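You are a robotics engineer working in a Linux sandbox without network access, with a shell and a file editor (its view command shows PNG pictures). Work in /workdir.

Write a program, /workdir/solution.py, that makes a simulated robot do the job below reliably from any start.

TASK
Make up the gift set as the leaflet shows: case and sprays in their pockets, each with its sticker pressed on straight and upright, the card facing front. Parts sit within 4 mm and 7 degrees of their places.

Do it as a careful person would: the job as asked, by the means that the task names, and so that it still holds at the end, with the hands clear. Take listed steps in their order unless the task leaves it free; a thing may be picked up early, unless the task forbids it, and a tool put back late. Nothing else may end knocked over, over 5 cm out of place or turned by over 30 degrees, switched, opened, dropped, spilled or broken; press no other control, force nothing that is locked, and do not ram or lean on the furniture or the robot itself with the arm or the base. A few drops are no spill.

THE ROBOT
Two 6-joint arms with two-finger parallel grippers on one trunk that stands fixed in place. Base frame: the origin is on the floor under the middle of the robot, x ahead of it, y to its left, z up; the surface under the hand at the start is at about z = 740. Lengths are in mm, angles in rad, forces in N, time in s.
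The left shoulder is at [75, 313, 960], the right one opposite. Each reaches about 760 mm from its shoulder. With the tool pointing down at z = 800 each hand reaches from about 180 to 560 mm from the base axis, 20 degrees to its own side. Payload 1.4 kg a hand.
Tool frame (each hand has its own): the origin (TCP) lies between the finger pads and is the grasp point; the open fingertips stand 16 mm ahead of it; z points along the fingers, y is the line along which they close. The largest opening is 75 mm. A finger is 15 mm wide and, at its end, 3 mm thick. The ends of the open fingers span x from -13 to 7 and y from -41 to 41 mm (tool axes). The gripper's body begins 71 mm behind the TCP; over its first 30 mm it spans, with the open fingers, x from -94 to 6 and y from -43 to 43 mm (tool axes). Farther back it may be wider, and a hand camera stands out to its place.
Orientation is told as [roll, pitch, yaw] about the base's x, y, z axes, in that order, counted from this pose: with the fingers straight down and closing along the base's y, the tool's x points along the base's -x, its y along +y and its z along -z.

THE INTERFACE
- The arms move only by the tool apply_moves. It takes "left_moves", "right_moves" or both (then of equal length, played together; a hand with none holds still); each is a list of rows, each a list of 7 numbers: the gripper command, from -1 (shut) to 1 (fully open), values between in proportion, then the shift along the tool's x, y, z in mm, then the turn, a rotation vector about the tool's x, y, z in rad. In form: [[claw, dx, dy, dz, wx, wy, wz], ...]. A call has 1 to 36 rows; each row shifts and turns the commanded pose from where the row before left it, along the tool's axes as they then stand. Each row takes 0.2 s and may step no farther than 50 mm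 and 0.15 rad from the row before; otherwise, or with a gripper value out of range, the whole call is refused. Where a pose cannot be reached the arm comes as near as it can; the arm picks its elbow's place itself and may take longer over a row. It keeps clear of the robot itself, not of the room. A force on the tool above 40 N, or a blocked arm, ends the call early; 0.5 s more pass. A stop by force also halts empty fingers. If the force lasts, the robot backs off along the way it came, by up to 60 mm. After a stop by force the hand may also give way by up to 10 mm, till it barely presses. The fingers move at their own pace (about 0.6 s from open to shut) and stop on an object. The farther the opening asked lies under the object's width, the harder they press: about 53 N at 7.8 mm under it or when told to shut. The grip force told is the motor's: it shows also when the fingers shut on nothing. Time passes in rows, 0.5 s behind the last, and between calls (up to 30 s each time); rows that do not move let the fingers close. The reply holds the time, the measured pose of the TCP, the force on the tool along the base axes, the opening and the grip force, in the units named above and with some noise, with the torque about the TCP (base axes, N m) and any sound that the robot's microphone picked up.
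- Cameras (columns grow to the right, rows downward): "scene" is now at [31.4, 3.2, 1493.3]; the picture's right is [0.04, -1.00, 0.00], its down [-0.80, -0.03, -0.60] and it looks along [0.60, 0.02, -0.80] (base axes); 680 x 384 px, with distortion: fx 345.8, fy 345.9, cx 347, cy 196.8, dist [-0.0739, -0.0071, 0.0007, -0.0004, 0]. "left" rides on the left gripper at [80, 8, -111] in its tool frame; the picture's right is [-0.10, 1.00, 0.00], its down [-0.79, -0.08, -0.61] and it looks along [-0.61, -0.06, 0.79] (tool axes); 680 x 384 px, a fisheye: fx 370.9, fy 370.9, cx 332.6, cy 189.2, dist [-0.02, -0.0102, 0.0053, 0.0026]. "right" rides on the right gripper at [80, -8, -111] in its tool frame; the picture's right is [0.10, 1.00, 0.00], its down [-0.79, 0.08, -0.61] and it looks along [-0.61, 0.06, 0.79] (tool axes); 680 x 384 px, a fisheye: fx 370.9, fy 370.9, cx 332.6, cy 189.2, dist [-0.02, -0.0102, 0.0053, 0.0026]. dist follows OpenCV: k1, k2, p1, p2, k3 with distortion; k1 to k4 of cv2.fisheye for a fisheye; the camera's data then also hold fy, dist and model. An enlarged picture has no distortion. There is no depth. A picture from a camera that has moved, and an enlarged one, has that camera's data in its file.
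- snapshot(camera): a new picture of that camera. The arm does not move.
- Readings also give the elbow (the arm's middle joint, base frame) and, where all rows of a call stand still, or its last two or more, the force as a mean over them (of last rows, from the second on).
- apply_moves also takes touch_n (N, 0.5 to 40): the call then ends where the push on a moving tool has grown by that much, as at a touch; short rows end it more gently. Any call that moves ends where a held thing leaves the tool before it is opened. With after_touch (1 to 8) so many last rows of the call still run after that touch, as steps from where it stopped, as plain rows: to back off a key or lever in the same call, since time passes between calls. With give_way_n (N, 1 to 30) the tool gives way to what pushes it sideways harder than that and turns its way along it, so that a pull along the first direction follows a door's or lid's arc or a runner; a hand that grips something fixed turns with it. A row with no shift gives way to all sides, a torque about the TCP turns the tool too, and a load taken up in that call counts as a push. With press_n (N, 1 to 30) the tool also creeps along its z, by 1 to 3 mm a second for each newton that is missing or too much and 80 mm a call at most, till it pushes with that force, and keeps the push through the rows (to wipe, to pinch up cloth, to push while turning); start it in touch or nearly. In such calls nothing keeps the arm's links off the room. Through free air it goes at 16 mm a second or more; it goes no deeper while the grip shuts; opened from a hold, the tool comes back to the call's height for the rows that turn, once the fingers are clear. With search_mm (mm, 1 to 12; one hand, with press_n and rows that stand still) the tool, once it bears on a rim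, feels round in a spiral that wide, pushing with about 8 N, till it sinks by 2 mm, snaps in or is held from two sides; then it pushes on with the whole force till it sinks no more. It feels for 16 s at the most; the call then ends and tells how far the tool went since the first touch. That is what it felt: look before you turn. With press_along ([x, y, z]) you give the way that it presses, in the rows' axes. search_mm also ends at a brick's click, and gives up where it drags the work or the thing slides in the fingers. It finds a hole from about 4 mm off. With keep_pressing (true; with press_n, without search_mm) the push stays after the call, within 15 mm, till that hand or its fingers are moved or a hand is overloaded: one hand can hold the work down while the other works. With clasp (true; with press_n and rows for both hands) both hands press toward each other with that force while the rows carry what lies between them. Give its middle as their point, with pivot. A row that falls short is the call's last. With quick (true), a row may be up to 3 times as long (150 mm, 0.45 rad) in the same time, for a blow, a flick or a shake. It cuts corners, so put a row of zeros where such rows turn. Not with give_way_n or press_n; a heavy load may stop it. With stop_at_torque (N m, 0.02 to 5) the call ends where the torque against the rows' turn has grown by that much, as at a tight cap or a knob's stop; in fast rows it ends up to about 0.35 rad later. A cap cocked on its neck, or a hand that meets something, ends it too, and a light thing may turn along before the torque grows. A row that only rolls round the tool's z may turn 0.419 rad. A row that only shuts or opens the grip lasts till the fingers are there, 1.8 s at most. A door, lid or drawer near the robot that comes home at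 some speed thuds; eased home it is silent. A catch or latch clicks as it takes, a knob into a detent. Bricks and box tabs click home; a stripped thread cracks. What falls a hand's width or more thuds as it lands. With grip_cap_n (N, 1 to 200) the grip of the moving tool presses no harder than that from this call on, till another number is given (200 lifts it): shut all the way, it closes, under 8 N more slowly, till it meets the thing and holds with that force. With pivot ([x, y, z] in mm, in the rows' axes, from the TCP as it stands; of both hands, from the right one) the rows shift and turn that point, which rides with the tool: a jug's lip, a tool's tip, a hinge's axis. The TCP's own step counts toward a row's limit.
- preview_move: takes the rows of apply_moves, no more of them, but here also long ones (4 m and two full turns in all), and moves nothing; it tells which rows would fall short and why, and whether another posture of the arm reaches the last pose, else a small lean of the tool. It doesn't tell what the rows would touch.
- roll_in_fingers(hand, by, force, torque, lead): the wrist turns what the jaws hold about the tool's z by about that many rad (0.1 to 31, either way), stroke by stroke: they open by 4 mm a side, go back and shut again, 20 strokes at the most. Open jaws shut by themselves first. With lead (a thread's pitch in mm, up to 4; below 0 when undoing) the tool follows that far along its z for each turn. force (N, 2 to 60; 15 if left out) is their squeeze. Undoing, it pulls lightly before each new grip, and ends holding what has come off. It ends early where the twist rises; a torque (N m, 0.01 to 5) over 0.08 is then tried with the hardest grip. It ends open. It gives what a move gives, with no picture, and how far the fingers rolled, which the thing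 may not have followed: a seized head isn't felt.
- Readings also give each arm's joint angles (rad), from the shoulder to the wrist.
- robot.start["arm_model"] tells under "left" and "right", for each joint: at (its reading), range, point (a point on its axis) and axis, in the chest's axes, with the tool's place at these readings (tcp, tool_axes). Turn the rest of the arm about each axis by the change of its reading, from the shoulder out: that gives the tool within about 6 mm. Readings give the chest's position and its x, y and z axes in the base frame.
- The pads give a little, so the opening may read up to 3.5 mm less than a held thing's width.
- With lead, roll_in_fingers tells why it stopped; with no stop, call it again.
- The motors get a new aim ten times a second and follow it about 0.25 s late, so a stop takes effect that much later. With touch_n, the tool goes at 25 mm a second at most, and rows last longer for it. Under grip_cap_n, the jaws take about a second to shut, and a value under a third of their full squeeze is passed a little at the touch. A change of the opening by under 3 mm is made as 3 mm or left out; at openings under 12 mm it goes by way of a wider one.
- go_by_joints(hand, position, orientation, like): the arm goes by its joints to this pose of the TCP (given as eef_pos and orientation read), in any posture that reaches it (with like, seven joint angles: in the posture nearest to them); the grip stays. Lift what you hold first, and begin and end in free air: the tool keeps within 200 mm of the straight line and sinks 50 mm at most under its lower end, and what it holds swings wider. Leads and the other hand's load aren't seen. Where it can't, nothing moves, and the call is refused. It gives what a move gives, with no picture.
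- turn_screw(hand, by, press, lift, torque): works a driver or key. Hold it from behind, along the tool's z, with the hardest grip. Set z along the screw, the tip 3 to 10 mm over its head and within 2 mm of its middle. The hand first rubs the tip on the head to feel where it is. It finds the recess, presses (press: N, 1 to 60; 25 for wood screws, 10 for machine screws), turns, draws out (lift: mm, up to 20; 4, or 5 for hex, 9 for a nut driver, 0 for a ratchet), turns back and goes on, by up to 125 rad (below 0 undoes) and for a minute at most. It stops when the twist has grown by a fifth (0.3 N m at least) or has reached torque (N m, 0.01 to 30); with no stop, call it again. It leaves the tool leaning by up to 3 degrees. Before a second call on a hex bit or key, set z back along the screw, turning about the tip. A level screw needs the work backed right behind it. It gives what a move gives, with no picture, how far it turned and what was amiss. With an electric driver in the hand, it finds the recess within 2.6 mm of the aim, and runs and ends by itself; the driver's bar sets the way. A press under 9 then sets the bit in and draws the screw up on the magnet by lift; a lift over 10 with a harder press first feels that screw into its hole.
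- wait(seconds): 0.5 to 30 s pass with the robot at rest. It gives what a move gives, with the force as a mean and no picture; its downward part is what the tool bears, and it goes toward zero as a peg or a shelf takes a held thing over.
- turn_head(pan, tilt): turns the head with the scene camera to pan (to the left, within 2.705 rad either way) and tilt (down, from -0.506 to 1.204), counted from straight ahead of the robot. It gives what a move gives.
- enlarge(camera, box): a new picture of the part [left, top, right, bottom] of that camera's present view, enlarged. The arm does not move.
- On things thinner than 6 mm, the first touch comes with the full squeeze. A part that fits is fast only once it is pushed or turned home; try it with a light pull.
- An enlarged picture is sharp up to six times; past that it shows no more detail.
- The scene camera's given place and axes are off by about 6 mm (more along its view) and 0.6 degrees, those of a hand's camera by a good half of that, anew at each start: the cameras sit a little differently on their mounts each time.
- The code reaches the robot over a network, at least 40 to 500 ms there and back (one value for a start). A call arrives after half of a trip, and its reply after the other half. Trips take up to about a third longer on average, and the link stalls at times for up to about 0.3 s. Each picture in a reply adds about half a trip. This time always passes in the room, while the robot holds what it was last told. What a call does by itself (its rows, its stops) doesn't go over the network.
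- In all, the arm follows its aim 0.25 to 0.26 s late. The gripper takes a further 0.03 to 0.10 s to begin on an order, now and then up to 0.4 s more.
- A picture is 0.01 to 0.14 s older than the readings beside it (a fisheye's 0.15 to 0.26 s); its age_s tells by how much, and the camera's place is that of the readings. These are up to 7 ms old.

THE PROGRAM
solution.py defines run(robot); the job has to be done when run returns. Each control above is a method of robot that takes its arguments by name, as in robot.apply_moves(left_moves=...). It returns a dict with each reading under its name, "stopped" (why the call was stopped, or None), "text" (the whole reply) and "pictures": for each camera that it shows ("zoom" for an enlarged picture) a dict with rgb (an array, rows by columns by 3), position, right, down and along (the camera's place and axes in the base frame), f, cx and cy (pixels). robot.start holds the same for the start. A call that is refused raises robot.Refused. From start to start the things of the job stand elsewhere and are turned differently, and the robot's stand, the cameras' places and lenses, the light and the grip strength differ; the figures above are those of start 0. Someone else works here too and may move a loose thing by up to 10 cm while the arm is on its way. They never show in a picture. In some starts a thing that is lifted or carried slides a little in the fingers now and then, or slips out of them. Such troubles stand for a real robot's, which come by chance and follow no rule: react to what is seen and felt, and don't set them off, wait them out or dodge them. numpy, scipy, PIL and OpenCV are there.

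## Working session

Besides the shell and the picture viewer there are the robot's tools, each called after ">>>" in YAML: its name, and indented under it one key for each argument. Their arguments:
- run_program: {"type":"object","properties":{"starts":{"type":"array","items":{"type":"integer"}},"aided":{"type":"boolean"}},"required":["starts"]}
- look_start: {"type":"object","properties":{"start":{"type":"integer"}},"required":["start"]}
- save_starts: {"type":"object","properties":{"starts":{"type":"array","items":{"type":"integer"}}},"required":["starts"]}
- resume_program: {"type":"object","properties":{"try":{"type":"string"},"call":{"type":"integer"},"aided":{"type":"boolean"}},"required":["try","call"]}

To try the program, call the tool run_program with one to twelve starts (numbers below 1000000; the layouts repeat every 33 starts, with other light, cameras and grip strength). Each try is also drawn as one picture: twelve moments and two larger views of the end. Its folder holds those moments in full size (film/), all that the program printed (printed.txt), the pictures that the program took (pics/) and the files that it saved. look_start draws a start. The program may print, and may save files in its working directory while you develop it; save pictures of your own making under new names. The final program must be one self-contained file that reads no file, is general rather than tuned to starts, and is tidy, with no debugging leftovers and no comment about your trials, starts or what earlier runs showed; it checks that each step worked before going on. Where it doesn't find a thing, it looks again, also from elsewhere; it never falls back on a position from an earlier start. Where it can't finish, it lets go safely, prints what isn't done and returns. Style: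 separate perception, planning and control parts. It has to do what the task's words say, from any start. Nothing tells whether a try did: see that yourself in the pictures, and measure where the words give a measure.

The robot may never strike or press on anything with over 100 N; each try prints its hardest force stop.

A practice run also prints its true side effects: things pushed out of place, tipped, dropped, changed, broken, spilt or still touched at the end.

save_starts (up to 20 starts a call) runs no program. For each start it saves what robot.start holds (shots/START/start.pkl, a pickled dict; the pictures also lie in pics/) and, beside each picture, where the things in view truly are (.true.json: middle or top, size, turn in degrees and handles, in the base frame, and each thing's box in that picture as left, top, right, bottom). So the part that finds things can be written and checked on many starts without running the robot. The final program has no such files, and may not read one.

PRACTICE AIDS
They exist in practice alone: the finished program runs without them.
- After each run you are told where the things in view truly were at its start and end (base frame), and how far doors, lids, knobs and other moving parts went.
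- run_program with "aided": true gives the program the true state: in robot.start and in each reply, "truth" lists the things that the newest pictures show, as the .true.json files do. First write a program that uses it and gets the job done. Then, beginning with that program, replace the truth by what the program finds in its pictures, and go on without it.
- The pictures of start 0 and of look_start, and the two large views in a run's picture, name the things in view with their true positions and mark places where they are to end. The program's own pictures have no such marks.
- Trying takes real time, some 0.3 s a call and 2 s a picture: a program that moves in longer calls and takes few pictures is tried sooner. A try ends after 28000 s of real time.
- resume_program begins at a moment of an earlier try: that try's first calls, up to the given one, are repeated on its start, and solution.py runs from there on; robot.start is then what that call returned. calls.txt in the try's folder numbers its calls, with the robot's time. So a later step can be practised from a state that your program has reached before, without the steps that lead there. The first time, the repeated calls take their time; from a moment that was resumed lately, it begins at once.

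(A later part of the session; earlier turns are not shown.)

```bash
cd /workdir && cat src/50_arm.py src/60_plan.py
```

```text
# ---------------------------------------------------------------------------
# Control: kinematics, what the readings miss, and moving an arm
# ---------------------------------------------------------------------------

class Trouble(Exception):
    """A step did not work."""


class Chain:
    """The kinematics of one arm."""

    USED = [0, 1, 3, 4, 5, 6]
    POSTURES = [[0.0, 0.7, 1.7, 0.7, 1.57, 0.0], [0.4, 1.0, 1.5, 0.0, 1.57, 1.5], [0.4, 1.0, 1.5, 0.0, 1.57, -1.5]]
    LEAST_ELBOW = 0.35

    def __init__(self, model, chest):
        self.home = np.array(model["at"])[self.USED]
        self.low, self.high = np.array(model["range"])[self.USED].T
        self.low[2] = max(self.low[2], self.LEAST_ELBOW)
        self.points = np.array(model["point"])[self.USED] + chest
        self.axes = np.array([unit(axis) for axis in np.array(model["axis"])[self.USED]])
        axes = Rotation.from_matrix(np.array(model["tool_axes"]).T).as_matrix()
        self.tool = make_pose(np.array(model["tcp"]) + chest, axes)

    def frames(self, joints):
        """The tool's pose, and a point and the direction of each joint's axis."""
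        turned, shift = np.eye(3), np.zeros(3)
        points, axes = np.empty((6, 3)), np.empty((6, 3))
        for i, angle in enumerate(joints - self.home):
            points[i], axes[i] = turned @ self.points[i] + shift, turned @ self.axes[i]
            turned = turned @ rotation(self.axes[i] * angle)
            shift = points[i] - turned @ self.points[i]
        return make_pose(shift, turned) @ self.tool, points, axes

    def pose(self, joints):
        return self.frames(joints)[0]

    def jacobian(self, joints, point=None):
        pose, points, axes = self.frames(joints)
        return np.vstack([np.cross(axes, (pose[:3, 3] if point is None else point) - points).T, axes.T])

    def follow(self, pose, joints, rounds=40):
        """The joint angles for a pose, found from nearby ones, and the miss in mm."""
        weights = np.array([1, 1, 1, 200, 200, 200.0])
        for _ in range(rounds):
            now, points, axes = self.frames(joints)
            turn = cv2.Rodrigues(pose[:3, :3] @ now[:3, :3].T)[0].ravel()
            miss = np.concatenate([pose[:3, 3] - now[:3, 3], turn]) * weights
            if norm(miss) < 0.03:
                break
            jacobian = np.vstack([np.cross(axes, now[:3, 3] - points).T, axes.T]) * weights[:, None]
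            step = np.linalg.solve(jacobian.T @ jacobian + 25 * np.eye(6), jacobian.T @ miss)
            joints = np.clip(joints + step * min(1, 0.4 / np.abs(step).max()), self.low, self.high)
        return joints, norm(miss)

    def solve(self, pose):
        """The joint angles for a pose, or None if it is out of reach."""
        for posture in self.POSTURES:
            joints, miss = self.follow(pose, np.array(posture), 25)
            if miss < 0.5:
                return joints
        return None

    def leeway(self, joints):
        return min((joints - self.low).min(), (self.high - joints).min())

    def loads(self, joints):
        """The torque of the arm's own weight on each joint, less its usual value (N m)."""
        pose, points, axes = self.frames(joints)
        places = np.vstack([points[2:], transform(pose, [-35, 0, -85])])
        masses = np.array([1.3, 0.65, 0.4, 0.4, 0.7])
        torques = [axes[i] @ np.cross(masses[max(i - 1, 0):] @ (places[max(i - 1, 0):] - points[i]), -Z)
                   for i in range(6)]
        return np.array(torques) * 0.00981 - [0, 9.0, 5.8, 0.8, 0, 0]


class Calibration:
    """A Kalman filter for how the true arm differs from its readings: by an offset, a play
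    and a sag in each joint, a rest that changes as the joint moves, and a shift of the whole."""

    OFFSET, PLAY, SAG, REST, SHIFT = slice(0, 6), slice(6, 12), slice(12, 18), slice(18, 24), slice(24, 27)
    USUAL_PLAY = np.array([5.0, 1.0, 1.0, 2.5, 2.7, 5.0]) * 1e-3
    REST_SPREAD = np.array([2.5, 2.0, 2.5, 4.0, 4.0, 4.0]) * 1e-3

    def __init__(self, chain):
        self.chain = chain
        self.state = np.zeros(27)
        self.state[self.PLAY] = self.USUAL_PLAY
        self.state[self.SAG] = np.array([0, 0.7, 0.7, 7, 7, 0]) * 1e-3
        spread = np.concatenate([np.array([13, 13, 13, 38, 38, 38, 2, 0.7, 0.7, 1.5, 1, 3, 0.1, 0.7, 1.5, 4, 8, 0.1]) * 1e-3,
                                 self.REST_SPREAD, [13.0, 7.0, 1.0]])
        self.covariance = np.diag(spread ** 2)
        self.flank = np.zeros(6)

    def moved(self, change):
        self.flank = np.clip(self.flank + change / np.maximum(self.state[self.PLAY], 1e-3), -1, 1)
        kept = np.ones(27)
        kept[self.REST] = np.exp(-np.maximum(np.abs(change) - 0.001, 0) / 0.4)
        self.state *= kept
        self.covariance *= np.outer(kept, kept)
        self.covariance[self.REST, self.REST] += np.diag((1 - kept[self.REST] ** 2) * self.REST_SPREAD ** 2)

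    def effects(self, joints, flank):
        """The matrix that turns the state into joint errors."""
        return np.hstack([np.eye(6), -np.diag(flank), np.diag(self.chain.loads(joints)), np.eye(6), np.zeros((6, 3))])

    def true_joints(self, joints):
        return joints + self.effects(joints, self.flank) @ self.state

    def pose(self, joints):
        return shifted(self.chain.pose(self.true_joints(joints)), self.state[self.SHIFT])

    def reach(self, pose):
        """The readings at which the tool has about this pose, or None if it is out of reach."""
        goal = self.chain.solve(shifted(pose, -self.state[self.SHIFT]))
        return None if goal is None else goal - self.effects(goal, np.zeros(6)) @ self.state

    def joints_for(self, pose, joints):
        """The readings at which the tool truly has the pose, coming from the given ones."""
        now = self.true_joints(joints)
        pose = shifted(pose, -self.state[self.SHIFT])
        goal, miss = self.chain.follow(pose, now)
        if miss > 3:
            goal = self.chain.solve(pose)
        if goal is None:
            raise Trouble("a pose is out of reach")
        flank = np.where(np.abs(goal - now) > 0.0015, np.sign(goal - now), self.flank)
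        return goal - self.effects(goal, flank) @ self.state

    def sensitivity(self, joints, point):
        """How the state moves the hand, as a twist about the point."""
        point = point - self.state[self.SHIFT]
        matrix = self.chain.jacobian(self.true_joints(joints), point) @ self.effects(joints, self.flank)
        matrix[:3, self.SHIFT] = np.eye(3)
        return matrix

    def doubt(self, joints, point):
        """The covariance of the hand's pose, as a twist about the point."""
        matrix = self.sensitivity(joints, point)
        return matrix @ self.covariance @ matrix.T + np.diag([0.2] * 3 + [0.002] * 3) ** 2

    def correct(self, joints, point, twist, covariance):
        """Takes in a fit that began from `doubt` and found the hand off by this twist."""
        doubt = self.doubt(joints, point)
        gain = self.covariance @ self.sensitivity(joints, point).T @ np.linalg.inv(doubt)
        self.state += gain @ twist
        self.covariance -= gain @ (doubt - covariance) @ gain.T


class Arm:
    """Moves one arm to true poses, allowing for the friction in its joints."""

    FRICTION = np.array([6.0, 15.5, 10.0, 9.0, 9.0, 8.0]) * 1e-3
    DROOP = np.array([0.0, -1.5, -1.5, 0.0, 0.0, 0.0]) * 1e-3
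    STIFFNESS = np.array([85.0, 85.0, 85.0, 10.0, 10.0, 10.0])

    def __init__(self, robot, side):
        self.robot, self.side = robot, side
        self.sign = 1 if side == "left" else -1
        self.chain = Chain(robot.start["arm_model"][side], np.array(robot.start["chest position"]))
        self.calibration = Calibration(self.chain)
        self.joints = None
        self.note(robot.start)
        self.command, self.adrift = self.read_pose, True
        self.claw = 1.0

    @property
    def pose(self):
        return self.calibration.pose(self.joints)

    def note(self, reply):
        """Takes the readings out of a reply."""
        axes = Rotation.from_euler("xyz", reply[self.side + "_orientation"]).as_matrix() @ TOOL_DOWN
        angles = np.array(reply[self.side + "_joint angles"])[Chain.USED]
        self.note_pose(make_pose(reply[self.side + "_eef_pos"], axes), angles)
        self.gap = reply[self.side + "_finger_gap"]
        self.squeeze = reply[self.side + "_finger_force"]
        self.force = np.array(reply[self.side + "_ft_force"])

    def note_pose(self, pose, near=None):
        joints = self.chain.follow(pose, self.joints if near is None else near, 4)[0]
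        if self.joints is not None:
            self.calibration.moved(joints - self.joints)
        self.read_pose, self.joints = pose, joints

    def go_by_joints(self, joints):
        """Goes to these joint angles by the robot's own means, after which its command is known exactly."""
        pose = self.chain.pose(joints)
        position = pose[:3, 3].round(1)
        angles = Rotation.from_matrix(pose[:3, :3] @ TOOL_DOWN).as_euler("xyz").round(3)
        try:
            self.note(self.robot.go_by_joints(hand=self.side, position=position.tolist(), orientation=angles.tolist(),
                                              like=np.insert(joints, 2, 0).round(3).tolist()))
        except self.robot.Refused:
            return
        self.command = make_pose(position, Rotation.from_euler("xyz", angles).as_matrix() @ TOOL_DOWN)
        self.adrift = False

    def rows_to(self, pose):
        """Rows that take the command to a pose, rounded as the robot rounds them."""
        begin, rows = self.command, []
        twist = difference(pose, begin)
        count = 1 + int(max(norm(twist[:3]) / 45, norm(twist[3:]) / 0.14))
        for done in range(1, count + 1):
            step = inverse(self.command) @ displaced(begin, twist * done / count)
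            shift, turn = step[:3, 3].round(1), rotation_vector(step[:3, :3]).round(3)
            rows.append([self.claw, *shift.tolist(), *turn.tolist()])
            self.command = self.command @ make_pose(shift, rotation(turn))
        return rows

    def send(self, commands, **options):
        """Plays commanded poses, one a row."""
        rows = [row for pose in commands for row in self.rows_to(pose)]
        for first in range(0, len(rows), 36):
            reply = self.robot.apply_moves(**{self.side + "_moves": rows[first:first + 36]}, **options)
            self.note(reply)
            if reply["stopped"] or "out of reach" in reply["text"]:
                self.command, self.adrift = self.read_pose, True
                raise Trouble(f"the {self.side} arm was stopped: {reply['stopped'] or 'it cannot go there'}")

    def play(self, path, extra=0.0):
        """Follows joint angles, each joint's aim leading it by what its friction takes."""
        way, commands = np.zeros(6), []
        for before, joints, more in zip([self.joints, *path], path, np.broadcast_to(extra, np.shape(path))):
            way = np.clip(way + (joints - before) / 0.002, -1, 1)
            aim = joints + way * self.FRICTION + self.DROOP + more
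            commands.append(self.chain.pose(np.clip(aim, self.chain.low, self.chain.high)))
        self.send(commands)

    def paces(self, start, goal, speed):
        """The shares of the way to a goal, row by row, with a gentle start and end; speed in mm a row."""
        twist = difference(self.chain.pose(goal), self.chain.pose(start))
        length = max(norm(twist[:3]), 120 * norm(twist[3:]), 100 * np.abs(goal - start).max())
        count = 1 + int(1.2 * length / speed)
        shares = np.arange(1, count + 1) / count
        return 0.5 * shares + 0.25 * (1 - np.cos(np.pi * shares))

    def swing(self, pose, speed=25.0):
        """Goes to a pose by the joints, through free air."""
        if self.adrift:
            self.go_by_joints(self.joints)
        goal = self.calibration.joints_for(pose, self.joints)
        self.play([self.joints + (goal - self.joints) * share for share in self.paces(self.joints, goal, speed)])

    def straight_path(self, stops, speed):
        """Joint angles, row by row, along straight lines through some poses."""
        path = [self.joints]
        for stop in stops:
            start, begin = path[-1], self.chain.pose(path[-1])
            goal = self.calibration.joints_for(stop, start)
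            twist = difference(self.chain.pose(goal), begin)
            path += [self.chain.follow(displaced(begin, twist * share), start + (goal - start) * share, 6)[0]
                     for share in self.paces(start, goal, speed)]
        return path[1:]

    def move(self, pose, speed=12.0, extra=0.0, by_way_of=()):
        """Goes to a pose in straight lines. Returns by how much each joint fell short."""
        path = self.straight_path([*by_way_of, pose], speed)
        self.play(path, extra)
        return path[-1] - self.joints

    def nudge(self, shift):
        """Shifts the command, keeping the push that the arm has built up."""
        self.send([shifted(self.command, shift)])

    def lead_for(self, force, joints, point):
        """How far the aim of each joint has to lead it for the hand to exert a force at a point."""
        return self.chain.jacobian(joints, point)[:3].T @ force / 1000 / self.STIFFNESS

    def push(self, pose, force, by_way_of=()):
        """Goes to a pose at which the fingertips touch something, and exerts a force (N) on it."""
        path = self.straight_path([*by_way_of, pose], 6.0)
        lead = self.lead_for(force, path[-1], transform(self.chain.pose(path[-1]), Z * TIP))
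        shares = [0.0] * len(path) + [0.1, 0.25, 0.5, 0.75, 1.0, 1.0]
        self.play(path + path[-1:] * 6, np.outer(shares, lead))

    def miss(self, pose, tolerance, degrees=1.0):
        """The distance from a pose as a share of the tolerance (mm along x, y, z, and an angle)."""
        twist = difference(pose, self.pose)
        return max(norm(twist[:3] / tolerance), norm(twist[3:]) / rad(degrees), abs(twist[5]) / rad(0.6 * degrees))

    def settle(self, pose, tolerance=(1.0, 1.0, 1.5), tries=8):
        """Corrects the pose till it is within the tolerance. Returns whether it is."""
        extra = np.zeros(6)
        for _ in range(tries):
            if self.miss(pose, tolerance) <= 1:
                break
            extra = np.clip(extra + 0.3 * self.move(pose, 5.0, extra), -0.015, 0.015)
        return self.miss(pose, tolerance) <= 1

    def grip(self, opening, force=200.0):
        """Sets the fingers' opening in mm, and the most they may press."""
        self.claw = float(np.clip(2 * opening / FULL_OPENING - 1, -1, 1))
        self.send([self.command] * 3, grip_cap_n=force)
# ---------------------------------------------------------------------------
# Planning: keeping clear of things
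# ---------------------------------------------------------------------------

def hand_pose(position, yaw=0.0, pitch=0.0):
    """The tool pointing down, then pitched forward and turned (degrees)."""
    return make_pose(position, rotation(Z * rad(yaw)) @ rotation(-Y * rad(pitch)) @ TOOL_DOWN)


def rest_pose(arm):
    return hand_pose([250, 430 * arm.sign, 900])


def watching_pose(scene):
    """A pose from which the right hand's camera sees the box from the side."""
    return scene.box @ hand_pose([-45, -215, 130], 85, 45)


def fill(bodies):
    """Points all over some convex bodies."""
    points = []
    for corners in bodies:
        for first, second in combinations(corners, 2):
            points.append(np.linspace(first, second, 2 + int(norm(second - first) / 7)))
    points = np.vstack(bodies + points)
    return points[np.unique((points / [6, 3, 6]).round(), axis=0, return_index=True)[1]]


@lru_cache(maxsize=None)
def hand_points(gap):
    return fill(hand_bodies(gap))


def part_points(part):
    return fill([cuboid(*corners) for corners in part_blocks(part)])


class Obstacles:
    """The things of a scene as blocks, but for one that is being handled."""

    def __init__(self, scene, but=None):
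        self.blocks = []
        self.add(np.eye(4), (0, -900, 0), (1000, 900, TABLE_Z))
        self.add(np.eye(4), (WORK_HIGH[0], -900, 0), (1000, 900, 1100))
        middle, half = np.array(MAT_MIDDLE), np.array(MAT_SIZE) / 2
        self.add(scene.box, (*(middle - half), -50), (*(middle + half), MAT_Z - BOX_Z))
        half = np.array(BOX_SIZE) / 2
        self.add(scene.box, (*-half, -50), (*half, 0))
        for corner in half * [[1, 1], [1, -1], [-1, 1], [-1, -1]]:
            self.add(scene.box, (*(corner - 20), -50), (*(corner + 20), -7))
        for part in PARTS:
            if part is not but and part.name in scene.places:
                for low, high in part_blocks(part):
                    self.add(scene.places[part.name], low, high)
        for sticker in STICKERS:
            if sticker is not but and sticker.name in scene.places:
                near = -sticker.size[0] / 2
                self.add(scene.places[sticker.name], (near, -40, -70), (near + 90, 40, 0))
        if scene.card is not None and but != "card":
            self.add(scene.card, (-6, -CARD_WIDTH / 2, 0), (6, CARD_WIDTH / 2, CARD_HEIGHT))
            self.add(scene.card, (-14, -92, 0), (14, 92, BAR_TOP_Z - BAR_FLOOR_Z))

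    def with_hand(self, pose, gap):
        for body in hand_bodies(gap):
            self.add(pose, body.min(0), body.max(0))
        return self

    def add(self, pose, low, high):
        self.blocks.append((inverse(pose @ make_pose(np.add(low, high) / 2)), np.subtract(high, low) / 2))

    def clearance(self, points, poses):
        """The least distance from the blocks that some points have at any of the poses."""
        least = np.inf
        for pose in poses:
            for frame, half in self.blocks:
                beyond = np.abs(transform(frame @ pose, points)) - half
                least = min(least, (norm(np.maximum(beyond, 0), axis=1) + np.minimum(beyond.max(1), 0)).min())
        return least


def strain(arm, poses):
    """A cost for being stretched or near a joint's stop at the worst of some poses."""
    worst = 0.0
    for pose in poses:
        joints = arm.calibration.reach(pose)
        if joints is None or arm.chain.leeway(joints) < 0.05:
            return np.inf
        worst = max(worst, 3 * ramp(joints[2], 1.0, 0.4) ** 2 + 2 * ramp(arm.chain.leeway(joints), 0.2, 0.05))
    return worst


def plan_route(arm, goal, obstacles, load=np.empty((0, 3))):
    """Poses through which the arm can swing to a goal, with its hand and load clear of things."""
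    points = np.vstack([hand_points(5 * round(arm.gap / 5)), load])
    begin = arm.pose
    room = min(14.0, obstacles.clearance(points, [begin, goal]) - 2)
    routes = [[]]
    for rise in (20, 45, 80, 130):
        for back in (0, -rise):
            above = [shifted(pose, [back, 0, rise]) for pose in (begin, goal)]
            routes += [above[:1], above[1:], above]
    routes += [[*route, rest_pose(arm)] for route in ([], [shifted(begin, [0, 0, 45])])]
    for route in routes:
        stops = [arm.joints] + [arm.calibration.reach(pose) for pose in route + [goal]]
        if all(joints is not None for joints in stops):
            way = (np.linspace(first, second, 2 + int(np.abs(second - first).max() / 0.05))
                   for first, second in zip(stops, stops[1:]))
            if all(obstacles.clearance(points, [arm.calibration.pose(joints)]) >= room for leg in way for joints in leg):
                return route + [goal]
    raise Trouble(f"the {arm.side} hand has no clear way")


# ---------------------------------------------------------------------------
# Planning: how to grip a part, and where to take it
# ---------------------------------------------------------------------------

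Transfer = namedtuple("Transfer", "grasp opening goal")
Transfer.__doc__ = """The tool's pose in the part's frame, the fingers' opening, and the pose to put the part in."""

HOVER = make_pose([20, 0, -85])
CLOSE_BY = make_pose([10, 0, -45])


def grasps(part):
    """Ways to grip a part by its sides with the fingertips above its pocket, each with a cost."""
    for flip in (0, np.pi):
        for pitch in (-20, -10, 0, 10, 15, 20, 25, 30, 35, 40, 45):
            axes = rotation(-Y * rad(pitch)) @ rotation(Z * flip) @ TOOL_DOWN
            lowest = (np.vstack(finger_sections(0, 1)) @ axes.T)[:, 2].min()
            height = part.depth + 3.5 - part.size[2] / 2 - lowest
            yield make_pose([part.balance - 10 * axes[0, 2], 0, height], axes), abs(pitch - 10) / 25


def grasp_cost(arm, obstacles, tool, opening):
    """What it costs to come to a tool pose with the fingers open, or to leave it."""
    way = [tool, tool @ CLOSE_BY, tool @ HOVER]
    room = obstacles.clearance(hand_points(opening), way)
    if room < 0.5:
        return np.inf
    return strain(arm, [tool, way[2], shifted(tool, [0, 0, 45])]) + 2 * ramp(room, 6, 0.5)


def resting_places(scene, part, obstacles):
    """Free places to put a part down on, nearest first, and least turned from its pocket first."""
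    here = scene.places[part.name][:3, 3]
    spots = [here] + [transform(scene.box, [x, y, 0]) for x in (-10, -35, -180) for y in range(200, 341, 35)]
    spots.sort(key=lambda spot: norm(spot[:2] - here[:2]) + 100 * (scene.ground(spot) != MAT_Z))
    points = part_points(part)
    for yaw in (0, 30, -30, 60, -60, 75, -75, 90, -90):
        for spot in spots:
            pose = flat_pose([*spot[:2], scene.ground(spot) + part.size[2] / 2], yaw_of(scene.box) + rad(yaw))
            grounds = {scene.ground(corner) for corner in transform(pose, cuboid(*part_blocks(part)[0]) * 0.8)}
            if len(grounds) == 1 and BOX_Z not in grounds and obstacles.clearance(points[points[:, 2] > 0], [pose]) > 6:
                yield pose


def plan_transfer(arm, scene, part):
    """The best way to take a part to its pocket, or else to a place from which it can be gripped for that."""
    obstacles = Obstacles(scene, part)
    narrow = part.size[1] + 12
    openings = {min(part.size[1] + 22, FULL_OPENING): 0.0, narrow: 0.7}
    pocket = scene.pocket(part)

    def pick_cost(pose, grasp):
        return min((grasp_cost(arm, obstacles, pose @ grasp, opening) + cost, opening) for opening, cost in openings.items())

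    picks, fitting = [], []
    for grasp, cost in grasps(part):
        picking, opening = pick_cost(scene.places[part.name], grasp)
        placing = grasp_cost(arm, obstacles, pocket @ grasp, narrow)
        if np.isfinite(placing):
            fitting.append(grasp)
        if np.isfinite(picking):
            picks.append((cost + picking + placing, cost + picking, Transfer(grasp, opening, pocket)))
    if any(np.isfinite(pick[0]) for pick in picks):
        return min(picks, key=lambda pick: pick[0])[2]
    picks = [pick[2] for pick in sorted(picks, key=lambda pick: pick[1])[:6]]
    for place in resting_places(scene, part, obstacles) if picks else []:
        if any(pick_cost(place, grasp)[0] < 2 for grasp in fitting[:3]):
            for pick in picks:
                if grasp_cost(arm, obstacles, place @ pick.grasp, narrow) < 2:
                    return pick._replace(goal=place)
    raise Trouble(f"the {part.name} lies where it cannot be gripped")
```

```bash
cd /workdir && cat src/70_job.py src/64_plan_card.py src/78_card.py src/90_run.py
```

```text
# ---------------------------------------------------------------------------
# Control: the two hands at work
# ---------------------------------------------------------------------------

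def attempt(action, recovery, tries):
    """Does something, and after a trouble recovers and does it again."""
    for left in reversed(range(tries)):
        try:
            return action()
        except Trouble:
            if not left:
                raise
            recovery()


class Workplace:
    """The arms, the cameras and the scene, with the moves that all steps use."""

    def __init__(self, robot):
        self.left, self.right = Arm(robot, "left"), Arm(robot, "right")
        self.cameras = {arm: HandCamera(robot, arm) for arm in (self.left, self.right)}
        self.head = HeadCamera(robot)
        self.scene = Scene(self.head)

    def prepare(self):
        """Clears the view, finds the things and calibrates both hands on the box."""
        for arm, camera in self.cameras.items():
            arm.go_by_joints(arm.chain.solve(rest_pose(arm)))
            arm.grip(FULL_OPENING)
            if not camera.find_mount():
                arm.swing(shifted(rest_pose(arm), [60, -60 * arm.sign, -30]))
                camera.find_mount()
        self.find_box()
        for part in PARTS:
            self.scene.search_part(part, self.head)
        for sticker in STICKERS:
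            self.scene.search_sticker(sticker, self.head)
        self.scene.search_card(self.head)
        for arm in self.cameras:
            self.calibrate(arm)
            self.rest(arm)

    def find_box(self):
        for pan, tilt in [(0.0, 0.95), (0.3, 0.85), (-0.3, 0.85), (0.0, 1.1)]:
            self.head.turn(pan, tilt)
            if self.scene.find_box():
                return
        raise Trouble("the gift box was not found")

    def calibrate(self, arm):
        sightings = 0
        for x, y, z, yaw, pitch in [(-100, 55, 128, -20, 5), (-60, 35, 98, 0, 25), (-90, 0, 130, 25, 15), (-80, 60, 140, -50, 20)]:
            self.travel(arm, self.scene.box @ hand_pose([x, y * arm.sign, z], yaw * arm.sign, pitch))
            sightings += self.sight_box(arm)
            if sightings == 3:
                break
        if not sightings:
            raise Trouble(f"the {arm.side} hand's camera does not see the gift box")

    def sight_box(self, arm):
        return self.scene.sight_box(self.cameras[arm], self.look(self.cameras[arm], self.scene.box_outline(), 10))

    def watch_from_side(self):
        """Places the right hand so that its camera sees what the left one does over the box."""
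        if self.right.miss(watching_pose(self.scene), (15, 15, 15)) > 5:
            self.travel(self.right, watching_pose(self.scene))
            self.right.grip(FULL_OPENING)
            self.sight_box(self.right)
            self.sight_box(self.right)

    def look(self, camera, points, margin=15.0):
        """A picture in which the hands and the parts that are in the way are marked."""
        view = camera.look(points, margin)
        self.scene.hide_nearer(view, np.mean(points, 0))
        for arm in self.cameras:
            if self.cameras[arm] is not camera:
                for body in hand_bodies(arm.gap):
                    view.hide(transform(arm.pose, body))
        return view

    def side_view(self, points, margin=15.0):
        return self.look(self.cameras[self.right], points, margin)

    def survey(self):
        """Clears the head's view and sets its camera right by the box."""
        for arm in self.cameras:
            self.rest(arm)
        if not self.scene.align_head():
            self.find_box()

    def other(self, arm):
        return self.right if arm is self.left else self.left

    def travel(self, arm, goal, but=None, load=np.empty((0, 3)), speed=25.0):
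        """Swings an arm to a pose on a clear way."""
        obstacles = Obstacles(self.scene, but).with_hand(self.other(arm).pose, self.other(arm).gap)
        for pose in plan_route(arm, goal, obstacles, load):
            arm.swing(pose, speed)

    def rest(self, arm):
        if norm(arm.pose[:3, 3] - rest_pose(arm)[:3, 3]) > 30:
            self.travel(arm, rest_pose(arm))

    def back_off(self, arm, distance=45.0):
        """Draws a hand back along its fingers."""
        arm.move(arm.pose @ make_pose([0, 0, -distance]))

    def draw_back(self):
        """Draws both hands away from the work."""
        for arm in (self.right, self.left):
            if norm(arm.pose[:3, 3] - rest_pose(arm)[:3, 3]) > 30:
                self.back_off(arm, 30)

    def search(self, search, what, viewpoints):
        """Runs a search with the head's camera, and then with a hand's from several places."""
        for arm in self.cameras:
            self.rest(arm)
        if search(self.head):
            return
        for x, y in viewpoints:
            arm = self.left if y >= 0 else self.right
            middle = transform(self.scene.box, [x, y, 0])
            self.rest(self.other(arm))
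            self.travel(arm, hand_pose([min(middle[0] - 40, 450), middle[1], 930], 0, 15))
            if search(self.cameras[arm], middle + cuboid((-130, -130, 0), (130, 130, 0))):
                return
        raise Trouble(f"the {what} was not found")


class PartStep:
    """Puts a part into its pocket with the left hand."""

    def __init__(self, workplace, part):
        self.workplace, self.part = workplace, part
        self.scene, self.arm = workplace.scene, workplace.left
        self.camera = workplace.cameras[self.arm]
        self.aim = f"the {part.name} in its pocket"
        self.held = self.origin = None

    @property
    def place(self):
        return self.scene.places[self.part.name]

    def do(self):
        trouble = Trouble(f"the {self.part.name} does not go into its pocket")
        for _ in range(8):
            if self.part.name not in self.scene.places:
                self.workplace.search(partial(self.scene.search_part, self.part), self.part.name,
                                      [(0, 280), (0, 0), (0, 420), (-150, 200)])
            if self.scene.is_seated(self.part):
                return
            try:
                self.workplace.watch_from_side()
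                transfer = self.approach()
                self.pick(transfer)
                self.put(transfer.goal)
                self.check(transfer)
            except Trouble as error:
                trouble = error
                self.recover()
        if not self.scene.is_seated(self.part):
            raise trouble

    def is_done(self):
        return self.scene.confirm_seated(self.part)

    def give_up(self):
        if self.held is not None:
            self.recover()

    def refit(self):
        """Looks at the lying part again. Returns whether it is where it was thought to be."""
        before = self.place
        views = [self.camera.look(self.scene.outline(self.part), 12)]
        if self.scene.over_box(before):
            views.append(self.workplace.side_view(self.scene.outline(self.part)))
        if not self.scene.accept(self.part, self.scene.fit_part(self.part, views, before)):
            area = before[:3, 3] + cuboid((-150, -150, 0), (150, 150, 0))
            if not self.scene.search_part(self.part, self.camera, area):
                raise Trouble(f"the {self.part.name} is no longer where it was")
        twist = difference(self.place, before)
        return norm(twist[:3]) < 12 and norm(twist[3:]) < rad(8)

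    def approach(self):
        """Brings the open fingers around the part, following it if it is moved. Returns the plan."""
        for _ in range(4):
            transfer = plan_transfer(self.arm, self.scene, self.part)
            self.workplace.travel(self.arm, self.place @ transfer.grasp @ HOVER)
            self.arm.grip(transfer.opening)
            if not self.refit():
                continue
            self.arm.move(self.place @ transfer.grasp @ CLOSE_BY)
            if self.refit():
                self.arm.move(self.place @ transfer.grasp, 8.0)
                if self.arm.settle(self.place @ transfer.grasp, (2.5, 2.0, 1.5), 4) or \
                        self.arm.miss(self.place @ transfer.grasp, (4.0, 3.0, 3.0)) < 1.5:
                    return transfer
            self.workplace.back_off(self.arm)
        raise Trouble(f"the fingers do not get around the {self.part.name}")

    def is_gripped(self):
        return abs(self.arm.gap - self.part.size[1] + 1) < 4

    def pick(self, transfer):
        self.arm.grip(0)
        if not self.is_gripped():
            raise Trouble(f"the fingers missed the {self.part.name}")
        self.origin = self.arm.pose
        self.held = inverse(transfer.grasp)
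        self.held[[0, 2], 3] = (inverse(self.arm.pose) @ self.place)[[0, 2], 3]
        del self.scene.places[self.part.name]
        self.arm.move(shifted(self.arm.pose, [0, 0, 40]), 8.0)
        self.look_at_load()

    def look_at_load(self, with_box=False):
        """Finds how the part sits in the fingers now, and, over the box, how the hand stands."""
        outline = self.scene.outline(self.part, self.arm.pose @ self.held)
        views = [self.camera.look(outline, 45 if with_box else 15)]
        if with_box:
            self.scene.sight_box(self.camera, views[0], outline)
            views.append(self.workplace.side_view(outline))
        for shift, turn in [(3.0, 4.0), (10.0, 15.0)]:
            freedom = freedom_of((shift, 0.7, shift), (0.7, turn, 0.7), self.arm.pose[:3, :3])
            fit = fit_outline(views, self.part.pieces, self.arm.pose @ self.held, freedom)
            if trusted(fit, 0.5) and self.is_gripped():
                self.held = inverse(self.arm.pose) @ fit.pose
                return
        raise Trouble(f"the {self.part.name} is not seen in the fingers")

    def tool_for(self, goal, height):
        return shifted(goal, [0, 0, height]) @ inverse(self.held)

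    def put(self, goal):
        """Sets the part down, and lets go once it is all the way down."""
        in_box = self.scene.ground(goal[:3, 3]) == BOX_Z
        rim = self.part.depth if in_box else 0.0
        load = transform(self.held, part_points(self.part))
        self.workplace.travel(self.arm, self.tool_for(goal, rim + 28), self.part, load, 18.0)
        for _ in range(4):
            self.look_at_load(in_box)
            self.arm.move(self.tool_for(goal, rim + 8), 8.0)
            self.look_at_load(in_box)
            if in_box:
                self.arm.move(self.tool_for(goal, rim + 4), 5.0)
                self.arm.settle(self.tool_for(goal, rim + 4), (1.0, 1.0, 3.0))
            self.arm.move(self.tool_for(goal, -4), 4.0)
            if self.arm.pose[2, 3] - self.tool_for(goal, 0)[2, 3] < 3.5:
                self.scene.places[self.part.name] = goal
                self.let_go()
                return
            self.arm.move(self.tool_for(goal, rim + 20), 8.0)
        raise Trouble(f"the {self.part.name} does not go down")

    def let_go(self):
        self.arm.grip(self.part.size[1] + 12)
        self.held = None
        self.workplace.back_off(self.arm, 30)

    def check(self, transfer):
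        """Looks at the part where it was put."""
        self.arm.move(transfer.goal @ transfer.grasp @ HOVER)
        self.arm.grip(FULL_OPENING)
        if self.scene.is_seated(self.part):
            self.workplace.sight_box(self.arm)
        self.refit()
        if self.part is CASE and self.scene.is_seated(CASE):
            self.scene.orient_case(self.workplace.side_view(self.scene.outline(CASE)))

    def recover(self):
        """Takes a part that is still held back to where it came from, and frees the hand."""
        if self.held is not None and self.is_gripped():
            load = transform(self.held, part_points(self.part))
            self.arm.move(shifted(self.arm.pose, [0, 0, 20]))
            self.workplace.travel(self.arm, shifted(self.origin, [0, 0, 40]), self.part, load, 18.0)
            self.arm.move(self.origin, 5.0)
        self.let_go()
        self.scene.places.pop(self.part.name, None)


# ---------------------------------------------------------------------------
# Planning: how to grip the card
# ---------------------------------------------------------------------------

CARD_BITE = 56.0
CARD_SQUEEZE = 5.0
CARD_LIFTS = (24, 30, 36, 42)
CARD_CORNER = np.array([0, -CARD_WIDTH / 2, 0])
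SWING_AXIS = rotation(X * rad(20)) @ Z


def card_grasp(lean, skew=0.0):
    """The tool's pose in the card's frame when it leans to the left and pinches the upper left corner.
    A skew turns it out of the card's plane, so that the wrist comes nearer to the robot."""
    axes = axes_from(rotation(-X * rad(lean)) @ -Z, -X)
    pads = np.array([0, 40.0, CARD_HEIGHT - CARD_BITE]) - 22 * axes[:, 2]
    return make_pose(pads, rotation(SWING_AXIS * rad(skew))) @ tip_pose(22 * axes[:, 2], axes)


def plan_card(arm, scene):
    """The grasp in which to carry the card, and the one in which to draw it out of its stand,
    which is too far away to hold the fingers square to the card."""
    plans = []
    for lean in range(37, 56, 3):
        grasp = card_grasp(lean)
        cost = lean / 20 + strain(arm, [shifted(scene.slot(), [6, 0, 50]) @ grasp, scene.slot() @ card_grasp(lean + 3)])
        for skew in range(18, 41, 2) if np.isfinite(cost) else []:
            first = card_grasp(lean, skew)
            plans.append((cost + skew / 8 + strain(arm, [shifted(scene.card, Z * max(CARD_LIFTS)) @ first]), grasp, first))
    cost, grasp, first = min(plans, key=lambda plan: plan[0], default=(np.inf, None, None))
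    if not np.isfinite(cost):
        raise Trouble("the card is out of reach")
    return grasp, first


class CardStep:
    """Takes the card out of its stand with the left hand, and sets it into the slot of the box."""

    def __init__(self, workplace):
        self.workplace, self.scene, self.arm = workplace, workplace.scene, workplace.left
        self.camera = workplace.cameras[self.arm]
        self.aim = "the card in its slot"
        self.held = None

    def do(self):
        attempt(self.fetch, self.let_go, 3)
        attempt(self.insert, self.lift, 4)
        self.let_go()
        self.scene.card = self.scene.slot()
        self.workplace.rest(self.arm)
        if not self.is_done():
            raise Trouble("the card does not sit in its slot")

    def is_done(self):
        corners = transform(self.scene.slot(), CARD_PIECES[0].corners)
        return self.scene.card_is_in_slot([self.workplace.head.look(corners, 20)])

    def give_up(self):
        self.let_go()

    def fetch(self):
        self.workplace.survey()
        self.workplace.search(self.scene.search_card, "card", [(30, 290), (30, 200)])
        grasp, first = plan_card(self.arm, self.scene)
        self.workplace.watch_from_side()
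        tool = self.approach(first)
        for _ in range(3):
            self.draw_out(tool)
            if self.take_up(tool):
                break
        else:
            raise Trouble("the card does not come out of its stand")
        with suppress(Trouble):
            self.arm.grip(0)
        self.arm.move(shifted(tool, [-25, 0, 48]), 5.0, by_way_of=[shifted(tool, [4, 0, 36])])
        self.held = inverse(grasp)
        self.look_at_load([self.workplace.head], 3.0)

    def approach(self, grasp):
        """Brings the open fingers around the card. Returns the tool's pose there."""
        self.workplace.travel(self.arm, shifted(upright(self.scene.card) @ grasp, [-10, 0, CARD_BITE + 25]))
        self.arm.grip(60)
        for height in (CARD_BITE + 5, 0):
            self.scene.refit_card(self.workplace.look(self.camera, transform(self.scene.card, CARD_TOP), 30))
            tool = upright(self.scene.card) @ grasp
            self.arm.move(shifted(tool, Z * height), 6.0)
        if not self.arm.settle(tool, (4.0, 4.0, 7.0), 3) and self.arm.miss(tool, (6.0, 7.0, 10.0), 4.0) > 1:
            raise Trouble("the fingers do not get around the card")
        return tool

    def draw_out(self, tool):
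        """Lifts the card in a light grip till it comes free and swings towards the fingers' plane.
        They then stay a little open, and it comes to rest between them, on top of its stand."""
        self.arm.grip(0, CARD_SQUEEZE)
        self.arm.grip(self.arm.gap - 7, CARD_SQUEEZE)
        lead = self.arm.lead_for(X * CARD_SQUEEZE / 4, self.arm.joints, transform(self.scene.card, CARD_CORNER))
        for height in CARD_LIFTS:
            with suppress(Trouble):
                self.arm.move(shifted(tool, Z * height), 4.0, lead)
            if self.arm.squeeze < 1.0:
                break

    def take_up(self, tool):
        """Comes down again for a deep bite. Returns whether the fingers then close on the card's faces."""
        with suppress(Trouble):
            self.arm.move(shifted(tool, [4, 0, 6]), 4.0)
        with suppress(Trouble):
            self.arm.grip(0, 12.0)
        return self.arm.gap < 9

    def look_at_load(self, cameras, doubt=1.0):
        """Finds how the card hangs in the fingers."""
        pose, tip = self.arm.pose @ self.held, transform(self.arm.pose, Z * TIP)
        views = [self.workplace.look(camera, transform(pose, CARD_PIECES[0].corners), 20) for camera in cameras]
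        for spread in (doubt, 3 * doubt):
            freedom = [*freedom_of((1.5 + spread / 3, 2 * spread, 2 * spread), (0, 0, min(spread, 2)), pose[:3, :3]),
                       turn_about(pose[:3, 0] * rad(spread), tip, pose[:3, 3]),
                       turn_about(pose[:3, 1] * rad(min(spread, 2)), tip, pose[:3, 3])]
            fit = fit_outline(views, CARD_PIECES, pose, freedom)
            if trusted(fit, 0.6):
                self.held = inverse(self.arm.pose) @ fit.pose
                return
        raise Trouble("the card is not seen in the fingers")

    def tool_for(self, height):
        """The tool's pose with the card's lower edge so high above the top of the box."""
        return shifted(self.scene.slot(), Z * (SLOT_DEPTH + height)) @ inverse(self.held)

    def insert(self):
        self.scene.card = None
        load = transform(self.held, fill([CARD_PIECES[0].corners]))
        self.workplace.travel(self.arm, self.tool_for(28), load=load, speed=15.0)
        cameras = [self.workplace.head, self.workplace.cameras[self.workplace.right]]
        for height in (12, 5, 4):
            self.look_at_load(cameras)
            self.arm.move(self.tool_for(height), 5.0)
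        self.arm.settle(self.tool_for(4), (1.0, 1.0, 2.0), 5)
        for depth in (10, SLOT_DEPTH + 3):
            self.arm.move(self.tool_for(-depth), 2.5)
            if self.arm.pose[2, 3] - self.tool_for(-min(depth, SLOT_DEPTH))[2, 3] > 6:
                raise Trouble("the card does not go into its slot")

    def lift(self):
        self.arm.move(self.tool_for(20), 3.0)

    def let_go(self):
        self.arm.grip(34)
        self.arm.move(shifted(self.arm.pose, [-5, 0, CARD_BITE + 8]), 6.0)


# ---------------------------------------------------------------------------
# The job
# ---------------------------------------------------------------------------

def carry_out(step):
    """Does a step. If that fails, says why and frees the hands."""
    try:
        step.do()
    except Trouble as trouble:
        print(f"Gave up on '{step.aim}': {trouble}.")
        with suppress(Trouble):
            step.give_up()


def run(robot):
    workplace = Workplace(robot)
    steps = [*(PartStep(workplace, part) for part in PARTS),
             *(StickerStep(workplace, sticker) for sticker in STICKERS),
             CardStep(workplace)]
    try:
        workplace.prepare()
        for step in steps:
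            carry_out(step)
        workplace.survey()
        steps = [step for step in steps if not step.is_done()]
    except Trouble as trouble:
        print(f"Stopped: {trouble}.")
    for step in steps:
        print(f"Not done: {step.aim}.")
    if not steps:
        print("The gift set is made up.")
```

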